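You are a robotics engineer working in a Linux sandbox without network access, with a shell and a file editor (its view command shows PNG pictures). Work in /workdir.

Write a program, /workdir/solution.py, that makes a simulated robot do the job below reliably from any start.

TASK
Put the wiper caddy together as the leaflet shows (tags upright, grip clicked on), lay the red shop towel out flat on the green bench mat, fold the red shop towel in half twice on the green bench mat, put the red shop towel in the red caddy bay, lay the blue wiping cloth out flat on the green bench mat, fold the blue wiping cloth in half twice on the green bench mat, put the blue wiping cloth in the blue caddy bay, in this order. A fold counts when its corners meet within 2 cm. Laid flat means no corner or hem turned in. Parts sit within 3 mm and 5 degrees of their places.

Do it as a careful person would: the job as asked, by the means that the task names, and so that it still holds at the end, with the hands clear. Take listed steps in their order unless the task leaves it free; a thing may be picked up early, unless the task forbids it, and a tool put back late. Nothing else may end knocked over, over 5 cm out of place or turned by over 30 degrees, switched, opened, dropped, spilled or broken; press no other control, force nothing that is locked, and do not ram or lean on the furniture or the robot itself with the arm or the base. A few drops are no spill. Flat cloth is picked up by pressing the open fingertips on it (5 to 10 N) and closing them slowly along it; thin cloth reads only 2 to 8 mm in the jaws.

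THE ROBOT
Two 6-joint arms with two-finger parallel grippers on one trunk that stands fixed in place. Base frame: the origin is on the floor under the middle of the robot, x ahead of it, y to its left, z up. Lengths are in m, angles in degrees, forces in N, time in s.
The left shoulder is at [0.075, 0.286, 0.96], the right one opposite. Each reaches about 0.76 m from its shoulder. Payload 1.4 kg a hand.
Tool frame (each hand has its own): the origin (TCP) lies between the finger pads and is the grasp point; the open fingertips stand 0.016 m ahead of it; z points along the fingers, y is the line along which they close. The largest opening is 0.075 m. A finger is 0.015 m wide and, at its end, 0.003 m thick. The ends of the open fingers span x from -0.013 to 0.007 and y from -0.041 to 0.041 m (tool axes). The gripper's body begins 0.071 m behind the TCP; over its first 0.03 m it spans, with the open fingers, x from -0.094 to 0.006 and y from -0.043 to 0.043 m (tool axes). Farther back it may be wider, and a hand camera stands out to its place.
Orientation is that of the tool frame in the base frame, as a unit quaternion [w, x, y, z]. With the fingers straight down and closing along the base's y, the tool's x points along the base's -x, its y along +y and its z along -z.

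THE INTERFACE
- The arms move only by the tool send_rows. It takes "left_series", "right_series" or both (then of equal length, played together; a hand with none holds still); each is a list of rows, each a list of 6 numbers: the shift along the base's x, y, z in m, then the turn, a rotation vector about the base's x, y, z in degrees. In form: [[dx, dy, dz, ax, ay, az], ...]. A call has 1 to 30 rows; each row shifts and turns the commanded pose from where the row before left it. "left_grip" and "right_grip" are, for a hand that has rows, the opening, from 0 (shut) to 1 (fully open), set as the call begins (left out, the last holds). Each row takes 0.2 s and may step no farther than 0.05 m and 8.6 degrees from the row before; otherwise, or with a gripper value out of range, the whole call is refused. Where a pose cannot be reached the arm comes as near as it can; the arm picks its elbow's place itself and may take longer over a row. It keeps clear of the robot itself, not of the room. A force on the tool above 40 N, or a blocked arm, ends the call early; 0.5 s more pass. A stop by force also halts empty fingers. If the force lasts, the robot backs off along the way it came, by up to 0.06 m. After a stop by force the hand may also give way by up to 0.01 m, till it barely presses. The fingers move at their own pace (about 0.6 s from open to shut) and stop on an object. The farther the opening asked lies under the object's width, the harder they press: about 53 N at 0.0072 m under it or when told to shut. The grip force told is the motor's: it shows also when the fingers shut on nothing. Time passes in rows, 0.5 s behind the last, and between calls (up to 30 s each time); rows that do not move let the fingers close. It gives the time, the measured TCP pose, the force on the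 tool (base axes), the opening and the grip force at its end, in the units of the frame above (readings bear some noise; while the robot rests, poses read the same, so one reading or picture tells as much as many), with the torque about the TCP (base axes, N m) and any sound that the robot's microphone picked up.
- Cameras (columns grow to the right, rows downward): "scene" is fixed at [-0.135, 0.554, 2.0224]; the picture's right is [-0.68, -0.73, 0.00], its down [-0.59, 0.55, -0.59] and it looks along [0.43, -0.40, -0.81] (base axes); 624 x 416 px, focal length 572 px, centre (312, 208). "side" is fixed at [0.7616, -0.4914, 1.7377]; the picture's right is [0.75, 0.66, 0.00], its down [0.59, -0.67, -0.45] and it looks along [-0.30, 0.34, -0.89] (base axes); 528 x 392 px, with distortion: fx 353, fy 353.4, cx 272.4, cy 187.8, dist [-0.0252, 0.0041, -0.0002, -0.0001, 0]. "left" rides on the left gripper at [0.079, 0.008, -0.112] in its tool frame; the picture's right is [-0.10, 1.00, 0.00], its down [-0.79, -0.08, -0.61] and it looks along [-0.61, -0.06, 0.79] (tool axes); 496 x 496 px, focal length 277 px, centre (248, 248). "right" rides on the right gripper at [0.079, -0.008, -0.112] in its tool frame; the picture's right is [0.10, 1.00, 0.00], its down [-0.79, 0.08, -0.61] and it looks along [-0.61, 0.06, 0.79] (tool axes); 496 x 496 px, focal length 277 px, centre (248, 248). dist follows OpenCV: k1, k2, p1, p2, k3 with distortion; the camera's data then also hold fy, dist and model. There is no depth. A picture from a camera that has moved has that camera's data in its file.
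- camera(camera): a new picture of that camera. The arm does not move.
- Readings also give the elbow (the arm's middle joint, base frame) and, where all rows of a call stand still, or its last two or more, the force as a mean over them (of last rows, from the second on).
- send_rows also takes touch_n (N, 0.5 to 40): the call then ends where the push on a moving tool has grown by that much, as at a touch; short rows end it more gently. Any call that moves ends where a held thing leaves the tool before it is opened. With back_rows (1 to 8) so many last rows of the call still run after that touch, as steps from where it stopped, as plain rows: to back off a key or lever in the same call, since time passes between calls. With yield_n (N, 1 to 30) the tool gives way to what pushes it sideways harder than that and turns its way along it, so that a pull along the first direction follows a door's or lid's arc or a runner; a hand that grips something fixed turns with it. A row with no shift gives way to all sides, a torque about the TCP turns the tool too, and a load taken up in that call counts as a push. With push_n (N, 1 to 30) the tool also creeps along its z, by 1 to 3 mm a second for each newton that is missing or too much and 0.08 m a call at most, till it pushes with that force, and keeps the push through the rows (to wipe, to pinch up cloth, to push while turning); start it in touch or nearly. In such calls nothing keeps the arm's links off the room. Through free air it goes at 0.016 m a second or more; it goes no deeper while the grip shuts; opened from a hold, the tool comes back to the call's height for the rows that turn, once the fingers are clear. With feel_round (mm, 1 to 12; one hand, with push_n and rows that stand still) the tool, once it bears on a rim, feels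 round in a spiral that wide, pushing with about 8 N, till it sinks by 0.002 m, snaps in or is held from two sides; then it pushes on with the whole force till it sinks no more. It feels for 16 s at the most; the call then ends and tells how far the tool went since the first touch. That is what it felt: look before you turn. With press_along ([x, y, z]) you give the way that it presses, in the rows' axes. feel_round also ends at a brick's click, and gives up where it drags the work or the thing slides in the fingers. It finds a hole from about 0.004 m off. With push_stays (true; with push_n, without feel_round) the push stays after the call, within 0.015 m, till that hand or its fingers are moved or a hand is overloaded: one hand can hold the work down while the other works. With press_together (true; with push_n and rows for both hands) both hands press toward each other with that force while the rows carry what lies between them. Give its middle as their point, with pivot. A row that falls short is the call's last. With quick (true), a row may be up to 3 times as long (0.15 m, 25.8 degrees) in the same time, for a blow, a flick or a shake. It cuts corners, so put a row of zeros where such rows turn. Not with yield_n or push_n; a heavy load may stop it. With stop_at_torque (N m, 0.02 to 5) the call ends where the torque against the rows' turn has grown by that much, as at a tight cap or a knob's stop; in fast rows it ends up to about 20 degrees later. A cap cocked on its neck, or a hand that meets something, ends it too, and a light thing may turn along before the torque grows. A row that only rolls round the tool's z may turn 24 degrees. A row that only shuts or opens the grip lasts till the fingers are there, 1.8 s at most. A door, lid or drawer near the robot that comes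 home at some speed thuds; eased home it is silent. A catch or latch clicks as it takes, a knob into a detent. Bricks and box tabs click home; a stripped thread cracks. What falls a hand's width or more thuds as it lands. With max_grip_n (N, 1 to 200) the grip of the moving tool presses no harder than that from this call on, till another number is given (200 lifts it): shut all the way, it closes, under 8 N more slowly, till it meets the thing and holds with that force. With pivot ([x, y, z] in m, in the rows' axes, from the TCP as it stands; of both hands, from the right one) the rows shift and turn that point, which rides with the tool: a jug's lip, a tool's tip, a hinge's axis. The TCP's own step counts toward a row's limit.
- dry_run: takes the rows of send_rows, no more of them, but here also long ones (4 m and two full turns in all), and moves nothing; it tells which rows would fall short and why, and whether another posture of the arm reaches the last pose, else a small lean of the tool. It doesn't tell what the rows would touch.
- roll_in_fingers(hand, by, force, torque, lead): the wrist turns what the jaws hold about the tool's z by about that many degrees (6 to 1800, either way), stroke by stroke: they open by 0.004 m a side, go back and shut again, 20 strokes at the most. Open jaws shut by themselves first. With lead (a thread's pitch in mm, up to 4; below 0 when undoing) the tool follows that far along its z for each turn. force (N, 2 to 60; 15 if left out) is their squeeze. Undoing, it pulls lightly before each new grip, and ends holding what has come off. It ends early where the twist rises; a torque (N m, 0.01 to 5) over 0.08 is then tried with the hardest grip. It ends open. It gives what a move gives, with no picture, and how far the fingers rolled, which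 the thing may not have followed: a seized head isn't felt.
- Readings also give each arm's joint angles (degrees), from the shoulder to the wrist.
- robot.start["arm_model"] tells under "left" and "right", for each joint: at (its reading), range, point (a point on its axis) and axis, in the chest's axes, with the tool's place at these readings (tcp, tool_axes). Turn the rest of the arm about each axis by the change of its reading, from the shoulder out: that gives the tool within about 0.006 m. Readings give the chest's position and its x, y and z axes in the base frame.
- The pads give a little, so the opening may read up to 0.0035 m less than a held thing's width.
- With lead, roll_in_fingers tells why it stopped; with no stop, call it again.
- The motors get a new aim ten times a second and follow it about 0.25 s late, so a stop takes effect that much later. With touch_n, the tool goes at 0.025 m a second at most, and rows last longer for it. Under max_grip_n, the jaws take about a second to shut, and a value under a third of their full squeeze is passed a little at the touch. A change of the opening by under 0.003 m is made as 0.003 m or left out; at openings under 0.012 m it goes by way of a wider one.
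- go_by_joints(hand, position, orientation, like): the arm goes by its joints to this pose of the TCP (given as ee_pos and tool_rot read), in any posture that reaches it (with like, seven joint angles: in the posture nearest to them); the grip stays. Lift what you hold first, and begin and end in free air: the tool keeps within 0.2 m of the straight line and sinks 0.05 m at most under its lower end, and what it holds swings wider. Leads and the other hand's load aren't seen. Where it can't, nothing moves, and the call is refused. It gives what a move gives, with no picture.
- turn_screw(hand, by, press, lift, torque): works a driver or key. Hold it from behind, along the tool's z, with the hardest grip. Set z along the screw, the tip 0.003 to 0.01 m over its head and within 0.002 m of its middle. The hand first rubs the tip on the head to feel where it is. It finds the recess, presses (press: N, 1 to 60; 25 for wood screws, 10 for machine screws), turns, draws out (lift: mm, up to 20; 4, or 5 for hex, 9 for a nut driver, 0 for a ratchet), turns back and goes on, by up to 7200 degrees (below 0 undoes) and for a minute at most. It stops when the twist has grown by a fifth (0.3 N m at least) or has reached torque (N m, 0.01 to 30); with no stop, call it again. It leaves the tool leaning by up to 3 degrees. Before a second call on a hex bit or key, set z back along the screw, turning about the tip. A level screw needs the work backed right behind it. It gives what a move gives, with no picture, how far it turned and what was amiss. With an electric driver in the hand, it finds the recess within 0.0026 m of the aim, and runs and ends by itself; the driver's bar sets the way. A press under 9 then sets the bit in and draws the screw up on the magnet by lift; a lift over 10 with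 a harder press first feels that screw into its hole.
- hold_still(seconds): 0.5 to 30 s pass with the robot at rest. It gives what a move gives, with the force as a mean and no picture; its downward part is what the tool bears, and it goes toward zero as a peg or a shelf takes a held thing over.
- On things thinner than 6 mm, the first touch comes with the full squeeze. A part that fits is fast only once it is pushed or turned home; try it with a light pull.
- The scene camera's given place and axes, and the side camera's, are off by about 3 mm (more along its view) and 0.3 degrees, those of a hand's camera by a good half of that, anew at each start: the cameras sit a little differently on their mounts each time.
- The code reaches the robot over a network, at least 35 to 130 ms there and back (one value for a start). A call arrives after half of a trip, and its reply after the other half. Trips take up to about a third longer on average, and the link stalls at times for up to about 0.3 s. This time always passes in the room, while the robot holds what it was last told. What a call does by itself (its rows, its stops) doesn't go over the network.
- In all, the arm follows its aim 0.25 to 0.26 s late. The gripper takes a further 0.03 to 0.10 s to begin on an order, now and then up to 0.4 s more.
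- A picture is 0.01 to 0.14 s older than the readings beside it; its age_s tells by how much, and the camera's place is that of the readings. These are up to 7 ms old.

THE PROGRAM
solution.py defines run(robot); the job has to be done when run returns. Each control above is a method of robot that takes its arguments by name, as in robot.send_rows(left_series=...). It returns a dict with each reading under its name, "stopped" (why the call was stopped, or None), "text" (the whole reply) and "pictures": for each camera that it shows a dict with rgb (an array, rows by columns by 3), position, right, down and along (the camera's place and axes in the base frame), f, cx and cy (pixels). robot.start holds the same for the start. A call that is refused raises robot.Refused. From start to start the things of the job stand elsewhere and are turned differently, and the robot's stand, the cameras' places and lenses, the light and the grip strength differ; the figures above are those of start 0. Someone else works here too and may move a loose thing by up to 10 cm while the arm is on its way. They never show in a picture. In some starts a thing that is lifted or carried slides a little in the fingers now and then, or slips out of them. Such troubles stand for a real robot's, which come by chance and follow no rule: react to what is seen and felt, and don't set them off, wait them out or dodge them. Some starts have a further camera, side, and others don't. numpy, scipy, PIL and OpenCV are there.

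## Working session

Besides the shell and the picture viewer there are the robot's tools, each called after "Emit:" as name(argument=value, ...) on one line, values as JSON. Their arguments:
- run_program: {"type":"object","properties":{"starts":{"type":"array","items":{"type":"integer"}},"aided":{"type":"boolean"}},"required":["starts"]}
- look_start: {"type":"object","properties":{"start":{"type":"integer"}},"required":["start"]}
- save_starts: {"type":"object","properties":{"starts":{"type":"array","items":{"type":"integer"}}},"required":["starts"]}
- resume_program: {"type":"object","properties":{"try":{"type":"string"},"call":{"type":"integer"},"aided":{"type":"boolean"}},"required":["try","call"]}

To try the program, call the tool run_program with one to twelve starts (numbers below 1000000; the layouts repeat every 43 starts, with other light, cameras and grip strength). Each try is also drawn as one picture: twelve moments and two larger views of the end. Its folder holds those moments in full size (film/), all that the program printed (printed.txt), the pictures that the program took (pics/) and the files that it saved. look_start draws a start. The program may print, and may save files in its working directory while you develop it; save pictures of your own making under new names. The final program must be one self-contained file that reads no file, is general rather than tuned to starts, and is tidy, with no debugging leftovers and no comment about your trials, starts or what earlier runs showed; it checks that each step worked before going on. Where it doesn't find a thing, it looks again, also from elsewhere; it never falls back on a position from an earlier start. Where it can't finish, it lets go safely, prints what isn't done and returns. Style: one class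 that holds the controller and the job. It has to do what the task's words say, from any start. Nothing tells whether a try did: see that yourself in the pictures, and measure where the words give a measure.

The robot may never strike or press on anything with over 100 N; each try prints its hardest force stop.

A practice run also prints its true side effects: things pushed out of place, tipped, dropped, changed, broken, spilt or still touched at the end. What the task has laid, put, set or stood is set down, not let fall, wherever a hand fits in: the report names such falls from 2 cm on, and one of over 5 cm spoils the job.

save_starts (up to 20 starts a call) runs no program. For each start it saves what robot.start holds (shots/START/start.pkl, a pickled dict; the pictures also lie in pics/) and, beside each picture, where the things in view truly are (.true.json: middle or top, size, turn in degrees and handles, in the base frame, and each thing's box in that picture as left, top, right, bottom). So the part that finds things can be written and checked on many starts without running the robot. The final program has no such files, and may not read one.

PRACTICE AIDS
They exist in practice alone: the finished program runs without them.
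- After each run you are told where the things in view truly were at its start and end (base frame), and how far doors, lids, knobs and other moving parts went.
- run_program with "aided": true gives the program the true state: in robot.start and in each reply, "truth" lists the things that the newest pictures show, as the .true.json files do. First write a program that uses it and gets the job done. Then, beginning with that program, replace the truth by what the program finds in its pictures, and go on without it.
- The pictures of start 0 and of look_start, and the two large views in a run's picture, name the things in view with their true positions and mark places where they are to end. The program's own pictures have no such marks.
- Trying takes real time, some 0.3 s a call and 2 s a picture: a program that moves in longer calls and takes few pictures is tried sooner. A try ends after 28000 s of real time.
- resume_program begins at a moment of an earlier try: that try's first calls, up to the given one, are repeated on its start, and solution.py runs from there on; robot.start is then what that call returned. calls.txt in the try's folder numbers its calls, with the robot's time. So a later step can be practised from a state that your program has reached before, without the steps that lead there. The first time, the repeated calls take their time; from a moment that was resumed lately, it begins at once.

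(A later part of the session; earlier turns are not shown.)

View /workdir/v/b.png

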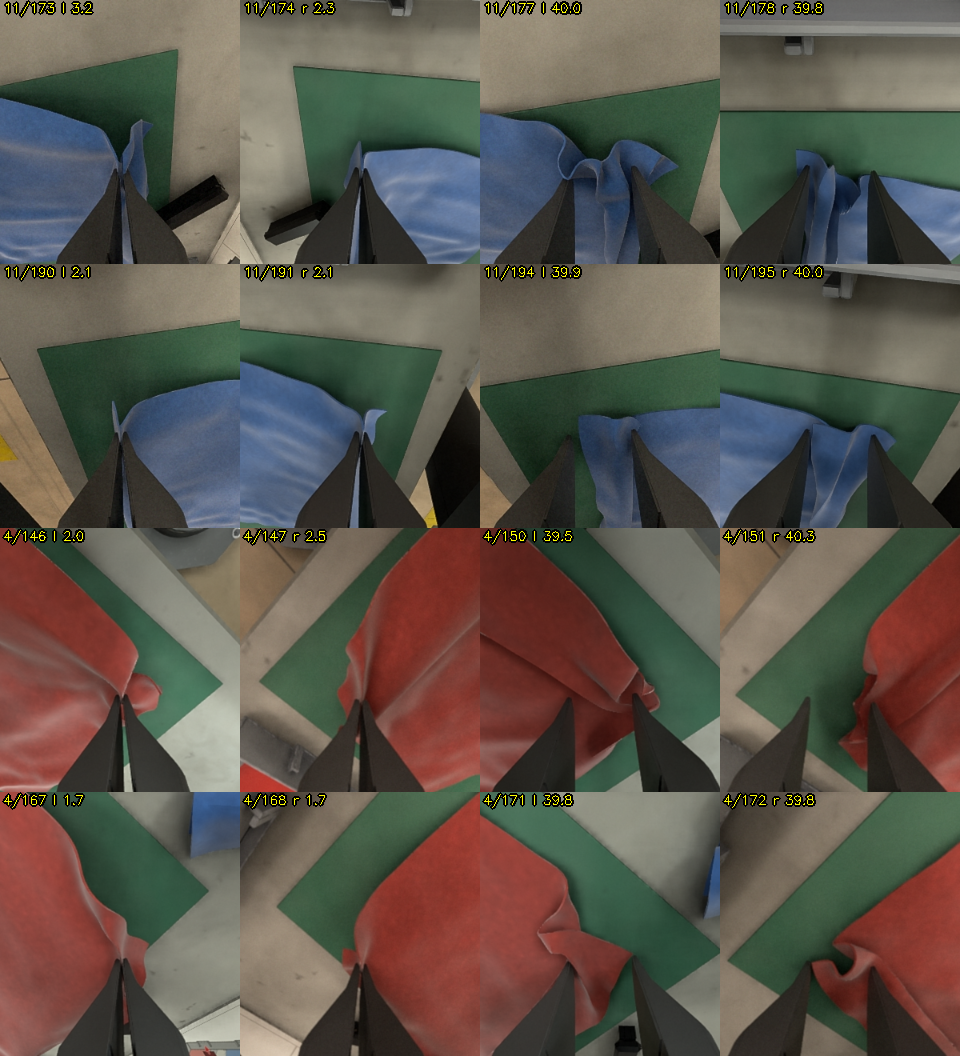

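```bash
cd /workdir && ls . src exp dev tools runs && wc -l src/* exp/* dev/* && cat src/10_head.py
```

```text
.:
__pycache__
build.sh
dev
exp
pics
runs
shots
solution.py
src
start0
tools
v

dev:
__pycache__
base0.py
cal004.pkl
cal004b.pkl
crop.py
devtail.py
dv.py
kin.py
lib.py
logbot.py
mock.py
seq.sh
t1.py
t10.py
t11.py
t12.py
t13.py
t14.py
t2.py
t3.py
t4.py
t5.py
t6.py
t7.py
t8.py
t9.py
tips.py
tops.py
vis0.py

exp:
common.py
e1.py
e2.py
e3.py
e4.py
e5.py
e6.py
e7.py
e8.py
e9.py

runs:
003_start0
004_start0
004_start1
004_start2
004_start8
005_start1
005_start2
006_start0
006_start1
006_start19
006_start25
007_start0
008_start0
008_start1
008_start10
008_start11
008_start2
008_start3
008_start4
008_start5
008_start6
008_start7
008_start8
008_start9
009_start9
010_start9
011_start9
012_start0
012_start1
012_start10
012_start11
012_start2
012_start3
012_start4
012_start5
012_start6
012_start7
012_start8
012_start9
013_start5
014_start5
015_start12
015_start13
015_start14
015_start15
015_start16
015_start17
015_start18
015_start19
015_start20
015_start21
015_start22
015_start23
016_start0
016_start1
016_start10
016_start11
016_start2
016_start3
016_start4
016_start5
016_start6
016_start7
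016_start8
016_start9

src:
10_head.py
20_core.py
40_cloth.py

tools:
mont.py
    411 src/10_head.py
    384 src/20_core.py
     84 src/40_cloth.py
      8 exp/common.py
     19 exp/e1.py
     39 exp/e2.py
     10 exp/e3.py
     63 exp/e4.py
     16 exp/e5.py
     16 exp/e6.py
     62 exp/e7.py
     10 exp/e8.py
    103 exp/e9.py
      0 dev/__pycache__
     32 dev/base0.py
   6292 dev/cal004.pkl
   6480 dev/cal004b.pkl
      7 dev/crop.py
     37 dev/devtail.py
     36 dev/dv.py
     34 dev/kin.py
    879 dev/lib.py
     31 dev/logbot.py
     51 dev/mock.py
      1 dev/seq.sh
     21 dev/t1.py
     12 dev/t10.py
      6 dev/t11.py
      8 dev/t12.py
     25 dev/t13.py
      9 dev/t14.py
     15 dev/t2.py
     35 dev/t3.py
     26 dev/t4.py
     12 dev/t5.py
     35 dev/t6.py
     62 dev/t7.py
     69 dev/t8.py
     79 dev/t9.py
      9 dev/tips.py
     29 dev/tops.py
     41 dev/vis0.py
  15598 totalwc: dev/__pycache__: Is a directory
```

```bash
cd /workdir && cat src/20_core.py
```

```text
class CaddyJob:
    """The controller for both arms, and the job that it does with them."""

    def __init__(self, robot):
        self.robot = robot
        self.reading = robot.start
        self.bench = (BENCH_HEIGHT * Z, np.eye(3))
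        self.caddy = None
        self.command = {hand: self.read_pose(hand) for hand in HANDS}
        self.joints = {hand: arm_joints(hand, self.command[hand])[0] for hand in HANDS}
        self.play = {hand: np.zeros(6) for hand in HANDS}
        self.error = {hand: np.zeros(len(ERROR_SPREAD)) for hand in HANDS}
        self.doubt = {hand: np.diag(ERROR_SPREAD ** 2) for hand in HANDS}
        self.mount_shift = {hand: np.zeros(3) for hand in HANDS}
        self.mount = {hand: compose(inverse(self.read_pose(hand)), self.given_camera(robot.start['pictures'][hand]))
                      for hand in HANDS}
        self.fixed = {name: None for name in robot.start['pictures'] if name not in HANDS}

    # ------------------------------------------------------------ where the hands are

    def read_pose(self, hand):
        """The tool's pose in the base frame as the motors tell it."""
        w, x, y, z = self.reading[hand + '_tool_rot']
        return np.array(self.reading[hand + '_ee_pos'], float), Rotation.from_quat([x, y, z, w]).as_matrix()

    def to_bench(self, hand, pose):
        """Where the tool truly is when the motors read this pose."""
        error = error_terms(hand, pose, self.play[hand]) @ self.error[hand]
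        return compose(inverse(self.bench), nudged(pose, error))

    def to_motors(self, hand, pose, rounds=2):
        """What the motors read when the tool truly has this pose."""
        read = true = compose(self.bench, pose)
        for _ in range(rounds):
            read = nudged(true, -error_terms(hand, read, self.play[hand]) @ self.error[hand])
        return read

    def pose(self, hand):
        return self.to_bench(hand, self.read_pose(hand))

    def aim(self, hand):
        return self.to_bench(hand, self.command[hand])

    def opening(self, hand):
        return self.reading[hand + '_opening']

    def shoulder(self, hand):
        return carried(inverse(self.bench), ARM_FOOT * [1, SIDE[hand], 1])

    def bearing(self, hand, point):
        return heading(point - self.shoulder(hand))

    def room(self, hand, pose):
        """The least room, in degrees, that a joint has left at this pose."""
        return np.degrees(arm_joints(hand, self.to_motors(hand, pose, 1))[1])

    def within_reach(self, hand, pose, room=2.0):
        """The pose, leaning toward or away from the shoulder as little as the arm needs."""
        offset = to_rotvec(self.to_motors(hand, pose, 1)[1] @ compose(self.bench, pose)[1].T)
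        position = self.to_motors(hand, pose, 1)[0]
        axis = toward(self.bearing(hand, pose[0] - pose[1] @ WRIST_TO_TCP) - 90)
        best = None
        for lean in sorted(range(-40, 91, 2), key=abs):
            rotation = turn(axis, lean) @ pose[1]
            left = np.degrees(arm_joints(hand, (position, from_rotvec(offset) @ self.bench[1] @ rotation))[1])
            if left >= room:
                return pose[0], rotation
            if best is None or left > best[0] + 0.5:
                best = left, rotation
        return pose[0], best[1]

    def balls(self, hand, pose):
        centres, radii = arm_balls(hand, compose(self.bench, pose))
        return carried(inverse(self.bench), centres), radii

    def trunk_gap(self, hand, pose):
        centres, radii = arm_balls(hand, compose(self.bench, pose))
        return (np.maximum(centres[:, 0] - TRUNK_FRONT, centres[:, 2] - TRUNK_TOP) - radii)[:len(HAND_BALLS) + 2].min()

    def pushing(self, hand, pose, force):
        """The command under which the soft joints hold this pose while the fingertips exert the force."""
        axes, points, tool = arm_axes(hand, arm_joints(hand, self.to_motors(hand, pose))[0])
        give = np.cross(axes, carried(tool, FINGERTIP * Z) - points) @ (self.bench[1] @ force) / JOINT_STIFFNESS
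        return self.to_bench(hand, nudged(tool, give @ np.c_[np.cross(axes, tool[0] - points), axes]))

    def arm_gap(self, poses):
        """The least distance between the two arms; a hand that is not named stays where it is."""
        return ball_gap(*[self.balls(hand, poses.get(hand) or self.pose(hand)) for hand in HANDS])

    def clear_of_each_other(self, poses):
        """The poses, leaning apart about their fingertips as little as the arms need."""
        for lean in range(0, 50, 2):
            leaning = {hand: nudged(pose, np.r_[0, 0, 0, np.radians(lean) * toward(-90 - 75 * SIDE[hand])],
                                    carried(pose, FINGERTIP * Z)) for hand, pose in poses.items()}
            if self.arm_gap(leaning) > 0.012:
                return leaning
        return poses

    def reach_down(self, hand, point, yaw=None, room=4.0):
        """The most upright pose at a point; the yaw follows the arm unless it is given."""
        point = np.asarray(point, float)
        yaw = self.bearing(hand, point) if yaw is None else yaw
        return self.within_reach(hand, (point, hand_rotation(yaw)), room)

    def tips_at(self, hand, point, yaw, room=4.0, either_way=True):
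        """The most upright pose with both fingertips level at a point, closing across the yaw; None if out of reach."""
        yaws = sorted([yaw, yaw + 180], key=lambda y: abs(wrap(y - self.bearing(hand, point)))) if either_way else [yaw]
        for lean, yaw in itertools.product(sorted(range(-30, 61, 3), key=abs), yaws):
            rotation = hand_rotation(yaw, lean)
            pose = point - FINGERTIP * rotation[:, 2], rotation
            if abs(wrap(yaw - self.bearing(hand, point))) < 115 and self.room(hand, pose) > room:
                return pose
        return None

    def tips(self, hand):
        return carried(self.pose(hand), FINGERTIP * Z)

    def tips_pose(self, hand, point, rotation):
        """A pose with the fingertips at a point, as near the rotation as the arm can reach."""
        for _ in range(2):
            rotation = self.within_reach(hand, (point - FINGERTIP * rotation[:, 2], rotation), 3.0)[1]
        return point - FINGERTIP * rotation[:, 2], rotation

    # ------------------------------------------------------------ moving

    def send(self, paths, openings=None, **options):
        """Run the hands through poses given as the motors read them; tells whether they got through."""
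        count = len(next(iter(paths.values())))
        for part in np.array_split(np.arange(count), -(-count // 30)):
            poses = {hand: [self.command[hand]] + [path[i] for i in part] for hand, path in paths.items()}
            arguments = dict(options)
            for hand, path in poses.items():
                arguments[hand + '_series'] = [np.r_[b[0] - a[0], np.degrees(to_rotvec(b[1] @ a[1].T))].tolist()
                                               for a, b in zip(path, path[1:])]
            for hand, width in (openings or {}).items():
                arguments[hand + '_grip'] = float(np.clip(width / FULL_OPENING, 0, 1))
            self.note(self.robot.send_rows(**arguments))
            short = re.search(r'\brows? (\d+)', self.reading['text'])
            for hand, path in poses.items():
                if 'lies on the row' in self.reading['text']:
                    line = [nudged(a, share * np.r_[b[0] - a[0], to_rotvec(b[1] @ a[1].T)])
                            for a, b in zip(path, path[1:]) for share in np.linspace(0, 1, 21)]
                    self.command[hand] = min(line, key=lambda pose: length(pose[0] - self.reading[hand + '_ee_pos']))
                elif self.reading['stopped'] or hand + ' hand out of reach' in self.reading['text']:
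                    self.command[hand] = self.read_pose(hand)
                else:
                    self.command[hand] = path[min(int(short.group(1)), len(part))] if short else path[-1]
            if self.reading['stopped'] or short:
                return False
        return True

    def note(self, reading):
        """Take in a reading, and follow on which side of its backlash each joint lies."""
        self.reading = reading
        for hand in HANDS:
            q = arm_joints(hand, self.read_pose(hand))[0]
            self.play[hand] = np.clip(self.play[hand] + (q - self.joints[hand]) / 0.004, -1, 1)
            self.joints[hand] = q

    def wrist_state(self, hand, pose):
        """Swing and yaw of a pose, the yaw counted so that the wrist never has to pass its stop."""
        swing, yaw = swing_and_yaw(pose[1])
        middle = self.bearing(hand, pose[0] - pose[1] @ WRIST_TO_TCP)
        return np.r_[np.degrees(swing), middle + wrap(yaw - middle)]

    def move(self, goals, speed=0.2, spin=38.0, openings=None, rest=0, **options):
        """Move each hand in straight lines to its pose, or through its list of poses."""
        routes = {hand: [self.aim(hand)] + (goal if isinstance(goal, list) else [goal]) for hand, goal in goals.items()}
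        paths = {hand: [] for hand in routes}
        for leg in range(len(next(iter(routes.values()))) - 1):
            ends = {hand: [np.r_[pose[0], self.wrist_state(hand, pose)] for pose in route[leg:leg + 2]]
                    for hand, route in routes.items()}
            seconds = max(max(length(b[:3] - a[:3]) / speed, length(b[3:] - a[3:]) / spin) for a, b in ends.values())
            rows = int(seconds / 0.2 + 0.98) or 1
            for row in range(rows):
                poses = {}
                for hand, (a, b) in ends.items():
                    state = a + (b - a) * (row + 1) / rows
                    rotation = from_rotvec(np.radians(state[3:6])) @ hand_rotation(state[6])
                    out = (state[:3] - self.shoulder(hand)) * [1, 1, 0]
                    position = state[:3] + max(0, NEAREST_REACH - length(out)) * unit(out)
                    poses[hand] = self.within_reach(hand, (position, rotation), 1.0)
                for hand, pose in self.clear_of_each_other(poses).items():
                    paths[hand].append(self.inside_stops(hand, self.to_motors(hand, pose)))
        paths = self.subdivided(paths, 3 if options.get('quick') else 1)
        return self.send({hand: path + path[-1:] * rest for hand, path in paths.items()}, openings, **options)

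    @staticmethod
    def inside_stops(hand, pose):
        q, room = arm_joints(hand, pose)
        return pose if room >= 0 else arm_axes(hand, np.clip(q, *JOINT_RANGE.T))[2]

    def move_on(self, goals, **options):
        """A short move that allows for how far each tool now trails its command."""
        return self.move({hand: shifted(goal, self.aim(hand)[0] - self.pose(hand)[0]) for hand, goal in goals.items()},
                         **options)

    def subdivided(self, paths, allowance):
        """The paths with further rows put in wherever a step is too long for one."""
        last = {hand: self.command[hand] for hand in paths}
        finer = {hand: [] for hand in paths}
        for poses in zip(*paths.values()):
            steps = {hand: np.r_[pose[0] - last[hand][0], to_rotvec(pose[1] @ last[hand][1].T)]
                     for hand, pose in zip(paths, poses)}
            rows = 1 + int(max(max(length(s[:3]) / 0.049, length(s[3:]) / 0.148) for s in steps.values()) / allowance)
            for hand, step in steps.items():
                finer[hand] += [nudged(last[hand], step * (row + 1) / rows) for row in range(rows)]
                last[hand] = finer[hand][-1]
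        return finer

    def shift(self, hands, shift, **options):
        return self.move({hand: shifted(self.aim(hand), shift) for hand in hands}, **options)

    def set_fingers(self, openings, rows=1, **options):
        return self.send({hand: [self.command[hand]] * rows for hand in openings}, openings, **options)

    def park_pose(self, hand):
        return self.reach_down(hand, at_height(self.shoulder(hand) + 0.24 * toward(35 * SIDE[hand]), 0.25))

    def park(self, *hands):
        self.move({hand: self.park_pose(hand) for hand in hands})

    # ------------------------------------------------------------ seeing

    @staticmethod
    def given_camera(picture):
        axes = np.array([picture['right'], picture['down'], picture['along']], float).T
        return np.array(picture['position'], float), Rotation.from_matrix(axes).as_matrix()

    def make_view(self, name, picture):
        """A picture with its colour masks and the best known place of its camera."""
        lens = picture.get('dist')
        view = {'name': name, 'image': picture['rgb'].astype(np.float32), **colour_masks(picture['rgb']),
                'focus': np.array([picture['f'], picture.get('fy', picture['f'])], float),
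                'centre': np.array([picture['cx'], picture['cy']], float) - 0.5,
                'lens': np.zeros(2) if lens is None else np.array(lens[:2], float)}
        if name in HANDS:
            view['tool'] = self.to_bench(name, compose(self.given_camera(picture), inverse(self.mount[name])))
            view['camera'] = compose(view['tool'], shifted(self.mount[name], self.mount_shift[name]))
        else:
            view['camera'] = self.fixed[name] or compose(inverse(self.bench), self.given_camera(picture))
        balls = [ball for hand in HANDS if hand != name for ball in zip(*self.balls(hand, self.pose(hand)))]
        view['clear'] = 1 - hidden_pixels(view, self.opening(name) if name in HANDS else 0, balls)
        return view

    def picture(self, name):
        return self.make_view(name, self.robot.camera(camera=name)['pictures'][name])

    def look(self, hand):
        """A picture from a hand, placed by the mat and the caddy in it; the arm's error is learnt from that."""
        view = self.picture(hand)
        terms = error_terms(hand, self.read_pose(hand), self.play[hand])
        terms = np.kron(np.eye(2), self.bench[1].T) @ terms
        covariance = terms @ self.doubt[hand] @ terms.T + np.diag(POSE_NOISE ** 2)
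        twist, information = self.register(view, view['tool'][0], covariance)
        view['tool'] = nudged(view['tool'], twist)
        spread = self.doubt[hand] @ terms.T
        self.error[hand] = self.error[hand] + spread @ np.linalg.solve(covariance, twist)
        gain = np.linalg.solve(np.eye(6) + information @ covariance, information)
        self.doubt[hand] = self.doubt[hand] - spread @ ((gain + gain.T) / 2) @ spread.T
        return view

    def open_edges(self, view, colour):
        """The outline points of a colour that the caddy's walls do not cause."""
        pixels = outline_points(view, view[colour])
        if self.caddy is None:
            return pixels
        at_rim = carried(inverse(self.caddy), on_plane(view, pixels, CADDY_TOP))[:, :2]
        outside = (abs(at_rim) - CADDY_HALF).max(1)
        return pixels[outside > 0.015] if colour == 'green' else pixels[outside < -0.012]

    def register(self, view, about, covariance):
        """Fit the camera's place, and the caddy's, to the edges of the mat and the bays' coloured floors."""
        edges = {colour: self.open_edges(view, colour) for colour in ('green', 'red', 'blue')}

        def misfit(x):
            camera = nudged(view['camera'], x[:6], about)
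            off = [rectangle_misfit(view, edges['green'], camera, (MAT_TOP * Z, np.eye(3)), MAT_HALF)]
            for colour in BAY_X if self.caddy else ():
                caddy = nudged(self.caddy, np.array([x[6], x[7], 0, 0, 0, x[8]]))
                patch = compose(caddy, (np.array([BAY_X[colour], 0, PATCH_TOP]), np.eye(3)))
                off.append(rectangle_misfit(view, edges[colour], camera, patch, PATCH_HALF) + 0.2)
            return np.concatenate(off)

        joint = np.diag(np.r_[np.zeros(6), 0.002, 0.002, 0.01] ** 2)
        joint[:6, :6] = covariance
        widest = max(4.0, 1.5 * view['focus'][0] * np.sqrt(np.diag(covariance)[3:].max()))
        scales = np.r_[np.geomspace(widest, 0.7, int(4 * np.log(widest / 0.7))), 0.7]
        x, information, off = robust_fit(misfit, joint, scales)
        view['support'] = int((abs(off) < 1).sum())
        if view['support'] < 40:
            return np.zeros(6), np.zeros((6, 6))
        view['camera'] = nudged(view['camera'], x[:6], about)
        if self.caddy:
            self.caddy = nudged(self.caddy, np.array([x[6], x[7], 0, 0, 0, x[8]]))
        loose = information[6:, 6:] + np.linalg.inv(joint[6:, 6:])
        return x[:6], information[:6, :6] - information[:6, 6:] @ np.linalg.solve(loose, information[6:, :6])

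    @staticmethod
    def match_rectangles(views, rectangles, low, high, yaws):
        """The level pose that best lays coloured rectangles (colour, x of the middle, half size)
        over what the views show, and the share of them that is seen."""
        step = 0.006
        grid = level_grid(low, high, step, PATCH_TOP)
        seen = {colour: np.max([sample(view[colour], project(view, grid)) for view in views], 0).astype(np.float32)
                for colour, _, _ in rectangles}
        around = level_grid([-0.27, -0.27], [0.271, 0.271], step, 0.0)
        best = None
        for yaw in yaws:
            score = 0
            for colour, middle, half in rectangles:
                off = (abs((around @ turn(Z, yaw))[..., :2] - [middle, 0]) - half).max(-1)
                kernel = (off < 0) - 0.5 * ((off >= 0) & (off < 0.025))
                score = score + cv2.filter2D(seen[colour], -1, kernel / (off < 0).sum(), borderType=cv2.BORDER_CONSTANT)
            if best is None or score.max() > best[0]:
                best = score.max(), at_height(grid.reshape(-1, 3)[score.argmax()], 0.0), turn(Z, yaw)
        return best[1:], best[0] / len(rectangles)

    def find_mat(self):
        """Set the bench frame on the green mat."""
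        views = [self.picture(name) for name in self.fixed]
        for attempt in range(4):
            mat, share = self.match_rectangles(views, [('green', 0.0, MAT_HALF)], (0.0, -0.9), (1.0, 0.9), range(-42, 43, 3))
            if share > 0.75:
                break
            hand = HANDS[attempt % 2]
            self.move({hand: self.reach_down(hand, [0.35, 0.1 * SIDE[hand] * (attempt // 2 * 2 + 1), 0.36])})
            views.append(self.picture(hand))
            self.park(hand)
        else:
            raise RuntimeError('the green mat is not to be seen')
        edges = [outline_points(view, view['green'], 2) for view in views]

        def place(x):
            return nudged(mat, np.array([x[0], x[1], 0, 0, 0, x[2]]))

        def misfit(x):
            return np.concatenate([rectangle_misfit(view, pixels, view['camera'], shifted(place(x), MAT_TOP * Z), MAT_HALF)
                                   for view, pixels in zip(views, edges)])

        self.bench = compose(self.bench, place(robust_fit(misfit, np.diag([0.02, 0.02, 0.05]) ** 2, [8, 6, 4, 4])[0]))

    def find_caddy(self, views):
        bays = [(colour, x, PATCH_HALF) for colour, x in BAY_X.items()]
        caddy, share = self.match_rectangles(views, bays, (-0.35, -0.7), (0.45, 0.7), range(-180, 180, 4))
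        if share > 0.6:
            self.caddy = caddy
        return share > 0.6

    def view_pose(self, hand, target, distance, yaw=None, slant=8.0):
        """A pose from which the hand's camera sees the target clear of the fingers, slant degrees off plumb."""
        target = np.asarray(target, float)
        yaw = self.bearing(hand, target) if yaw is None else yaw
        sight = turn(Y, -14) @ Z
        for lean in sorted(range(-45, 70, 3), key=abs):
            rotation = turn(toward(self.bearing(hand, target) - 90), lean) @ hand_rotation(yaw, slant - 14)
            pose = target - rotation @ (distance * sight + self.mount[hand][0]), rotation
            if self.room(hand, pose) > 3 and length((pose[0] - self.shoulder(hand))[:2]) > NEAREST_REACH + 0.02:
                return pose
        return self.reach_down(hand, target + (distance - 0.1) * Z)

    def calibrate(self):
        """Find the mat and the caddy, and learn each arm's and each camera's error from pictures of them."""
        self.park(*HANDS)
        self.find_mat()
        for hand in HANDS:
            ahead = self.bearing(hand, np.zeros(3))
            for target, distance, yaw, slant in (((0, 0, 0), 0.46, 0, 14), ((0.02, 0, 0), 0.36, 55, 14),
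                                                 ((-0.03, 0, 0), 0.34, -55, 14), ((0, 0.12 * SIDE[hand], 0), 0.36, 0, 35)):
                self.move({hand: self.view_pose(hand, target, distance, ahead + yaw, slant)})
                view = self.look(hand)
            if hand == 'left':
                self.park(hand)
        self.move({'right': self.view_pose('right', (0.02, -0.25, 0), 0.46, 0, 14)})
        self.find_caddy([self.look('right')])
        self.look('right')
        self.park('right')
        for name in self.fixed:
            view = self.picture(name)
            caddy = self.caddy
            self.register(view, view['camera'][0], np.diag([0.012] * 3 + [0.008] * 3) ** 2)
            self.fixed[name], self.caddy = view['camera'], caddy
```

```bash
cd /workdir && cat src/40_cloth.py exp/common.py exp/e9.py dev/devtail.py build.sh
```

```text
    # ------------------------------------------------------------ finding and pinching cloth

    def survey(self, colour):
        """The shape of a cloth on the mat, from both hands' cameras."""
        self.move({hand: self.within_reach(hand, (np.array([-0.13, 0.13 * SIDE[hand], 0.33]),
                                                  hand_rotation(-20 * SIDE[hand])), 4.0) for hand in HANDS},
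                  openings=dict.fromkeys(HANDS, 0.0))
        return self.whole_cloth(colour, [self.look(hand) for hand in HANDS])

    def whole_cloth(self, colour, views):
        """The cloth's shape, with further looks at whatever part of it the views miss."""
        places = [(-0.08, 0.33), (0.17, 0.33), (0.0, 0.0), (0.05, 0.45), (0.2, 0.1)]
        for _ in range(5):
            cloth = cloth_shape(colour, views)
            if cloth and len(cloth['unseen']) < 4:
                break
            place = cloth['unseen'][len(cloth['unseen']) // 2] if cloth else places.pop(0)
            if cloth:
                place = place + 0.3 * (cloth['middle'] - place)
            hand = 'left' if place[1] > -0.02 else 'right'
            self.move({hand: self.view_pose(hand, at_height(place, 0), 0.4), OTHER[hand]: self.park_pose(OTHER[hand])})
            views.append(self.look(hand))
        return cloth_shape(colour, views)

    def pinch_options(self, hand, cloth, target, width, yaw=None):
        """Poses with both fingertips level on the cloth near the target, best first, each with its cost."""
        options = []
        first = self.bearing(hand, at_height(target, 0)) if yaw is None else yaw
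        for off in range(-165, 181, 15):
            spot = pinch_spot(cloth, target, first + off, width)
            cost = length(spot - target) / 0.012 + abs(off) / 120 + (0 if yaw is None else abs(wrap(off, 180)) / 20)
            for lean in range(-10, 51, 10):
                rotation = hand_rotation(first + off, lean)
                pose = at_height(spot, self.touch_height(rotation)) - FINGERTIP * rotation[:, 2], rotation
                if arm_joints(hand, compose(self.bench, pose))[1] > -0.2:
                    room = self.room(hand, pose)
                    if room > 3 and self.trunk_gap(hand, pose) > 0.035:
                        options.append((cost + (lean / 22) ** 2 + max(0, 12 - room) / 10, pose))
        return sorted(options, key=lambda option: option[0])

    @staticmethod
    def touch_height(rotation):
        """The height of the fingertips' middle when their lowest edge lies on the cloth."""
        return CLOTH_TOP + max(-0.007 * rotation[2, 0], 0.013 * rotation[2, 0])

    def pinch_pair(self, cloth, targets, width, yaws):
        """The best poses for both hands to pinch near their targets with the arms apart, and their cost."""
        choices = [[(cost, pose, self.balls(hand, pose)) for cost, pose in
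                    self.pinch_options(hand, cloth, targets[hand], width, yaws[hand])[:45]] for hand in HANDS]
        for left, right in sorted(itertools.product(*choices), key=lambda pair: pair[0][0] + pair[1][0]):
            if ball_gap(left[2], right[2]) > 0.03:
                return {'left': left[1], 'right': right[1]}, left[0] + right[0]
        return None, np.inf

    def holds_cloth(self, hands):
        return all(self.opening(hand) > 0.0008 for hand in hands)

    def press(self, poses, force):
        """Set the fingertips down at the poses and press on the bench."""
        trail = {hand: self.aim(hand)[0] - self.pose(hand)[0] for hand in poses}
        return self.move({hand: [shifted(pose, trail[hand]), shifted(self.pushing(hand, pose, -force * Z), trail[hand])]
                          for hand, pose in poses.items()}, speed=0.035)

    def pinch(self, poses, width):
        """Press the open fingertips on the cloth and close them; tells whether every hand has caught it."""
        height = max(0.1, min(self.pose(hand)[0][2] for hand in poses) - 0.18)
        route = {hand: [shifted(pose, height * Z), shifted(pose, 0.012 * Z)] for hand, pose in poses.items()}
        for attempt in range(3):
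            if not self.move(route, openings=dict.fromkeys(route, width + 0.006 * attempt), max_grip_n=200):
                return False
            self.press({hand: poses[hand] for hand in route}, self.force)
            self.set_fingers(dict.fromkeys(route, 0.0), max_grip_n=self.squeeze)
            route = {hand: [shifted(pose, rise * Z) for rise in (0.02, 0.03, 0.012)]
                     for hand, pose in poses.items() if not self.holds_cloth([hand])}
            if not route:
                break
            self.move({hand: path[0] for hand, path in route.items()})
        self.move({hand: shifted(pose, 0.03 * Z) for hand, pose in poses.items()}, speed=0.1)
        return self.holds_cloth(poses)

    def let_go(self, hands, width=0.03):
        self.set_fingers(dict.fromkeys(hands, width))
        self.shift(hands, 0.08 * Z)
def both(j,x,z,w,y=0,lean=12): return {h:j.tips_pose(h,np.array([x,y+SIDE[h]*w/2,z]),hand_rotation(-90*SIDE[h],lean)) for h in HANDS}
def go(j,W,**o): return j.move({h:[p[h] for p in W] for h in W[0]},**o)
def up(P,d): return {h:shifted(p,d*Z) for h,p in P.items()}
def sync(j,hands):
    for h in hands: j.command[h]=j.read_pose(h)
def top(j,col):
    cloth=j.survey(col); nm=NAME[col]; say('TOP',j.robot.n,'%.4f'%cloth['area'],j.robot.truth[nm]['lies_open'],j.true(nm,'own_corners').round(3).tolist())
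    pickle.dump((j.robot.n,cloth),open('cloths.pkl','ab')); return cloth
def draw_out(j,cloth,rng):
    h='left' if cloth['middle'][1]>0.08 else rng.choice(HANDS); W=0.05; best=None
    for c in cloth['corners']:
        o=j.pinch_options(h,cloth,c['point']+0.02*c['inward'],W)
        if o:
            sc=length(c['point']-cloth['middle'])+0.06*corner_merit(c)-0.012*o[0][0]+rng.normal(0,0.01)
            if best is None or sc>best[0]: best=sc,o[0][1],c
    j.park(OTHER[h]); P={h:best[1]}; c=best[2]
    pickle.dump((j.robot.n-1,P),open('plans.pkl','ab'))
    ok=j.pinch(P,W); j.picture(h); say('PINCH1',ok,j.opening(h))
    if not ok: j.shift([h],0.1*Z); return False
    j.move({h:[j.reach_down(h,at_height(0.6*cloth['middle']+0.4*c['point'],0.40)),j.reach_down(h,[0.0,-0.13*SIDE[h],0.41]),j.reach_down(h,[-0.0,0.12*SIDE[h],0.06]),j.reach_down(h,[-0.0,0.16*SIDE[h],0.026])]},speed=0.2)
    j.let_go([h],0.05); j.held=[j.tips(h)[:2]]; return True
def hem(j,cloth,rng,V):
    best=None; W=0.036; H={'X':0.013,'P':0.010,'D':0.022,'C':0.008}[V]; tilt=rng.choice([0,2.5]); sweep=rng.choice([0,1]) if V in 'X' else 1
    fresh=lambda c: 0.45 if any(length(c['point']-p)<0.07 for p in j.held) else 1
    hems=sorted([(m*fresh(a)*fresh(b),a,b) for m,a,b in likely_hems(cloth)],key=lambda t:-t[0])
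    for score,a,b in hems[:5]:
        if best and score<best[0]: break
        for l,r in ((a,b),(b,a)):
            if abs(wrap(heading(l['point']-r['point'])-90))>100: continue
            u=unit(r['point']-l['point']); n=np.array([-u[1],u[0]]); n*=np.sign(n@(cloth['middle']-l['point']))
            T={}; Yw={}
            for h,c,e in (('left',l,u),('right',r,-u)):
                T[h]=c['point']+{'X':0.015*c['inward']+(W/2+H-0.01)*e,'P':0.018*c['inward']+(W/2+H-0.013)*n,'D':(W/2+H)*c['inward'],'C':0.036*c['inward']}[V]
                y={'X':heading(n),'P':heading(e),'D':heading(e-n),'C':heading(e+n)}[V]; bb=j.bearing(h,at_height(T[h],0))
                Yw[h]=y if V=='P' else bb+wrap(y-bb,180)
            P,cost=j.pinch_pair(cloth,T,W,Yw)
            if P and (best is None or score/(1+0.1*cost)>best[0]): best=(score/(1+0.1*cost),P,l,r,cost,np.sign(cross(n,u)))
    if best is None: say('NO PAIR'); return draw_out(j,cloth,rng)
    _,P,l,r,cost,way=best
    say('PAIR',best[0],cost,way,[(c['point'],int(c['angle']),c['runs']) for c in (l,r)],[j.wrist_state(h,P[h]).round() for h in HANDS])
    pickle.dump((j.robot.n,P),open('plans.pkl','ab')); before=j.robot.truth[j.nm]['lies_open']
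    ok=j.pinch(P,W); say('PINCH2',ok,[j.opening(h) for h in HANDS])
    if not ok:
        j.shift(HANDS,-0.022*Z,speed=0.06); j.let_go(HANDS,W); return False
    line=j.tips('left')-j.tips('right'); w=min(length(line),0.3); rot=wrap(90-heading(line))
    yaws={h:np.clip(j.wrist_state(h,P[h])[3]+rot,-28*SIDE[h]-85,-28*SIDE[h]+85) for h in HANDS}
    def one(h,x,z,w):
        p=np.array([x*way,SIDE[h]*w/2+max(0,length(line)-0.25)/2,z])
        for lean in range(10 if abs(yaws[h])>60 and yaws[h]*SIDE[h]<0 else 0,-31,-5):
            pose=j.tips_pose(h,p,hand_rotation(yaws[h],lean))
            if j.trunk_gap(h,pose)>0.035: break
        return pose
    def both(x,z,w): return {h:one(h,x,z,w) for h in HANDS}
    go(j,[{h:shifted(j.aim(h),0.08*Z) for h in HANDS},both(-0.05,0.32,w)])
    for k in range(5):
        w+=0.025; go(j,[both(-0.05,0.32,w)],speed=0.1); got=length(j.tips('left')-j.tips('right')); say('WIDTH',w,got)
        if w-got>0.015 or w>0.3: break
    w=got+j.tense
    say(j.true(j.nm,'own_corners').round(3).tolist())
    if not j.holds_cloth(HANDS): say('LOST')
    out={}
    for h in HANDS:
        d=toward(yaws[h]+90); out[h]=d*np.sign(d@[way,SIDE[h],0])*(V!='C')
    flap=0.012+np.mean([abs(o[0]) for o in out.values()])*W+0.015*(V=='C')
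    drop=CLOTH_SIDE-flap; end=CLOTH_SIDE/2-flap; back={'X':0,'P':0.03,'D':0.025,'C':0.015}[V]
    go(j,[both(-0.15,0.29,w),both(-0.15,drop+0.02,w),both(-0.10,drop-0.02,w),both(end+back-0.03,0.04+back,w),both(end+back,0.02+back,w)],speed=0.18)
    for h in HANDS: j.picture(h)
    E=both(end,0.005,w if V=='P' else got-0.012*sweep)
    def pressed(d): return {h:j.pushing(h,nudged(p,np.r_[d*out[h],np.radians(tilt)*np.cross(Z,out[h])],carried(p,FINGERTIP*Z)),-j.f2*Z) for h,p in E.items()}
    go(j,[up(E,0.002),pressed(0)],speed=0.04)
    go(j,[pressed(W/2+0.014)],speed=0.07,openings=dict.fromkeys(HANDS,W+0.004),max_grip_n=200)
    for h in HANDS: j.picture(h)
    j.held=[j.tips(h)[:2]+0.03*out[h][:2] for h in HANDS]
    go(j,[{h:(at_height(j.pose(h)[0],z),E[h][1]) for h in HANDS} for z in (0.035,0.11)])
    say('LAID',j.robot.n,V,sweep,tilt,way,before,j.robot.truth[j.nm]['lies_open'])
    return True
def square(cloth):
    b=cv2.boxPoints(cv2.minAreaRect(cloth['outline'].astype(np.float32))).astype(float); m=(b+np.roll(b,1,0))/2
    return m[m[:,1].argmax()],m[m[:,1].argmin()]
def fold1(j,cloth):
    l,r=square(cloth); u=unit(r-l); W=0.04
    P,cost=j.pinch_pair(cloth,{'left':l+0.016*u,'right':r-0.016*u},W,{'left':heading(u),'right':heading(-u)})
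    pickle.dump((j.robot.n,P),open('plans.pkl','ab'))
    ok=j.pinch(P,W); say('PINCHA',ok,[j.opening(h) for h in HANDS]); w=length(j.tips('left')-j.tips('right'))+0.012
    def B(x,z,roll=0): return {h:nudged(p,np.r_[0,0,0,0,-np.radians(roll),0],carried(p,FINGERTIP*Z)) for h,p in both(j,x,z,w).items()}
    go(j,[{h:shifted(j.aim(h),0.06*Z) for h in HANDS},B(0.0,0.17),B(0.11,0.15)],speed=0.12); say(j.true(j.nm,'own_corners').round(3).tolist())
    go(j,[B(0.07,0.105),B(-0.02,0.03,35),B(-0.05,0.012,40)],speed=0.12)
    j.set_fingers(dict.fromkeys(HANDS,0.014))
    go(j,[B(-0.08,0.025,40),B(-0.08,0.1,20)],speed=0.1)
def fold2(j,cloth,rng):
    l,r=square(cloth); u=unit(r-l); W=rng.choice([0.05,0.07]); j.force=rng.choice([8,16]); h='right'; j.park('left'); say('FOLD2',W,j.force)
    P={h:j.pinch_options(h,cloth,(l+r)/2+[0.005,0],W,heading(u)+90)[0][1]}
    pickle.dump((j.robot.n-1,P),open('plans.pkl','ab'))
    ok=j.pinch(P,W); say('PINCHB',ok,j.opening(h)); j.picture(h); p=j.tips(h)
    def B(y,z,roll=0): return {h:j.tips_pose(h,np.array([p[0],p[1]+y,z]),turn(X,roll)@hand_rotation(0))}
    go(j,[B(0,0.17),B(0.09,0.15)],speed=0.1); say(j.true(j.nm,'own_corners').round(3).tolist())
    for n in j.fixed: j.picture(n)
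    go(j,[B(0.05,0.10),B(-0.04,0.03,35),B(-0.07,0.016,40)],speed=0.1)
    j.set_fingers({h:0.02}); go(j,[B(-0.11,0.03,40),B(-0.11,0.12,20)],speed=0.1)
def run(robot):
    j=Dev(robot); j.calibrate(); j.set_fingers({'left':0.0}); j.mark('cal')
    s=int(os.getcwd().split('start')[-1]); col=('red','blue')[s%2]; j.nm=NAME[col]; rng=np.random.default_rng(s)
    j.force=7; j.squeeze=200; j.tense=0.012; j.f2=4.5; j.held=[]; V='XXDCXP'[s//2%6]; say('VAR',col,V)
    for k in range(3):
        if draw_out(j,j.whole_cloth(col,[]),rng): break
    for rep in range(9):
        cloth=top(j,col); j.mark('seen'); op=j.robot.truth[j.nm]['lies_open']
        if rep==8 or rep>=5 and op>=0.95-0.02*(rep-5): break
        hem(j,cloth,rng,V)
    if op>0.85 or 'mock' in os.getcwd():
        fold1(j,cloth); cloth=top(j,col); j.mark('fold1'); fold2(j,cloth,rng); top(j,col); j.mark('fold2')

# ======================= development harness (not part of the final program)
import sys, pickle, time, os, traceback, builtins
sys.path.insert(0, '/workdir/dev')
from logbot import Log
np.set_printoptions(precision=4, suppress=True, linewidth=200)
cv2.setNumThreads(1)
def say(*a):
    with open('dev.txt', 'a') as f: builtins.print(*a, file=f)
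class Dev(CaddyJob):
    def __init__(self, robot):
        self.robot = Log(robot); self.reading = robot.start
        if 'right' in robot.start['pictures'] and 'left' in robot.start['pictures']: super().__init__(self.robot)
        self.t0 = time.time(); os.makedirs('st', exist_ok=True)
    def state(self): return {k: v for k, v in self.__dict__.items() if k not in ('robot', 'reading', 't0')}
    def mark(self, name=''):
        pickle.dump(self.state(), open('st/%04d.pkl' % self.robot.n, 'wb')); say('### MARK', name, 'call', self.robot.n, 'real %.0f' % (time.time() - self.t0), 'sim', self.reading.get('time'))
    def restore(self, run, call):
        self.__dict__.update(pickle.load(open('/workdir/runs/%s/st/%04d.pkl' % (run, call), 'rb'))); self.robot.n = call
    def send(self, paths, openings=None, **options):
        t = time.time(); goal = {h: p[-1] for h, p in paths.items()}; ok = super().send(paths, openings, **options); r = self.reading
        who = [f.name for f in traceback.extract_stack()[:-1] if f.name not in ('send', 'move', 'shift', 'set_fingers')][-1]
        say(self.robot.n, who, '%dr %.0fs t=%.0f' % (len(next(iter(paths.values()))), time.time() - t, r['time']), *['| %s %s e%s F%s op %.1f/%.0f' % (h[0], (self.pose(h)[0] * 1000).round(1).tolist(), ((self.read_pose(h)[0] - goal[h][0]) * 1000).round(1).tolist(), r[h + '_ft_force'], r[h + '_opening'] * 1000, r[h + '_grip_force']) for h in paths], options or '', '' if ok else 'STOP %s' % r['stopped'])
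        extra = [l for l in r['text'].split('\n') if not l.startswith(('time', 'left_', 'right_', 'chest', 'left joints', 'right joints', 'stops so far'))]
        if extra: say('    >>', extra)
        return ok
    def picture(self, name):
        view = super().picture(name); view['n'] = self.robot.n; self.keep(view); return view
    def keep(self, view):
        with open('views.pkl', 'ab') as f: pickle.dump(dict({k: v for k, v in view.items() if not (isinstance(v, np.ndarray) and v.size > 1000)}, bench=self.bench, caddy=self.caddy, truth=dict(self.robot.truth), hands={h: (self.pose(h), self.opening(h)) for h in HANDS}), f)
    def look(self, hand):
        before = self.pose(hand); view = super().look(hand); self.keep(view)
        say(self.robot.n, 'look', hand, 'support', view['support'], 'innov', ((view['tool'][0] - before[0]) * 1000).round(1), np.degrees(to_rotvec(view['tool'][1] @ before[1].T)).round(2), '' if not self.caddy else 'caddy %s %.2f' % ((self.caddy[0][:2] * 1000).round(1), heading(self.caddy[1][:, 0])))
        return view
    def true(self, name, key='centre'):
        return np.array(self.robot.truth[name][key]) - np.array(self.robot.truth['green bench mat']['top']) + MAT_TOP * Z
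NAME = {'red': 'red shop towel', 'blue': 'blue wiping cloth'}
#!/bin/bash
# usage: build.sh [experiment.py]   (no argument: the final program)
cd /workdir
if [ -n "$1" ]; then cat src/[1-8]*.py dev/devtail.py "$@" > solution.py; else cat src/*.py > solution.py; fi
cat src/[1-8]*.py > dev/lib.py
python3 -m py_compile solution.py
```

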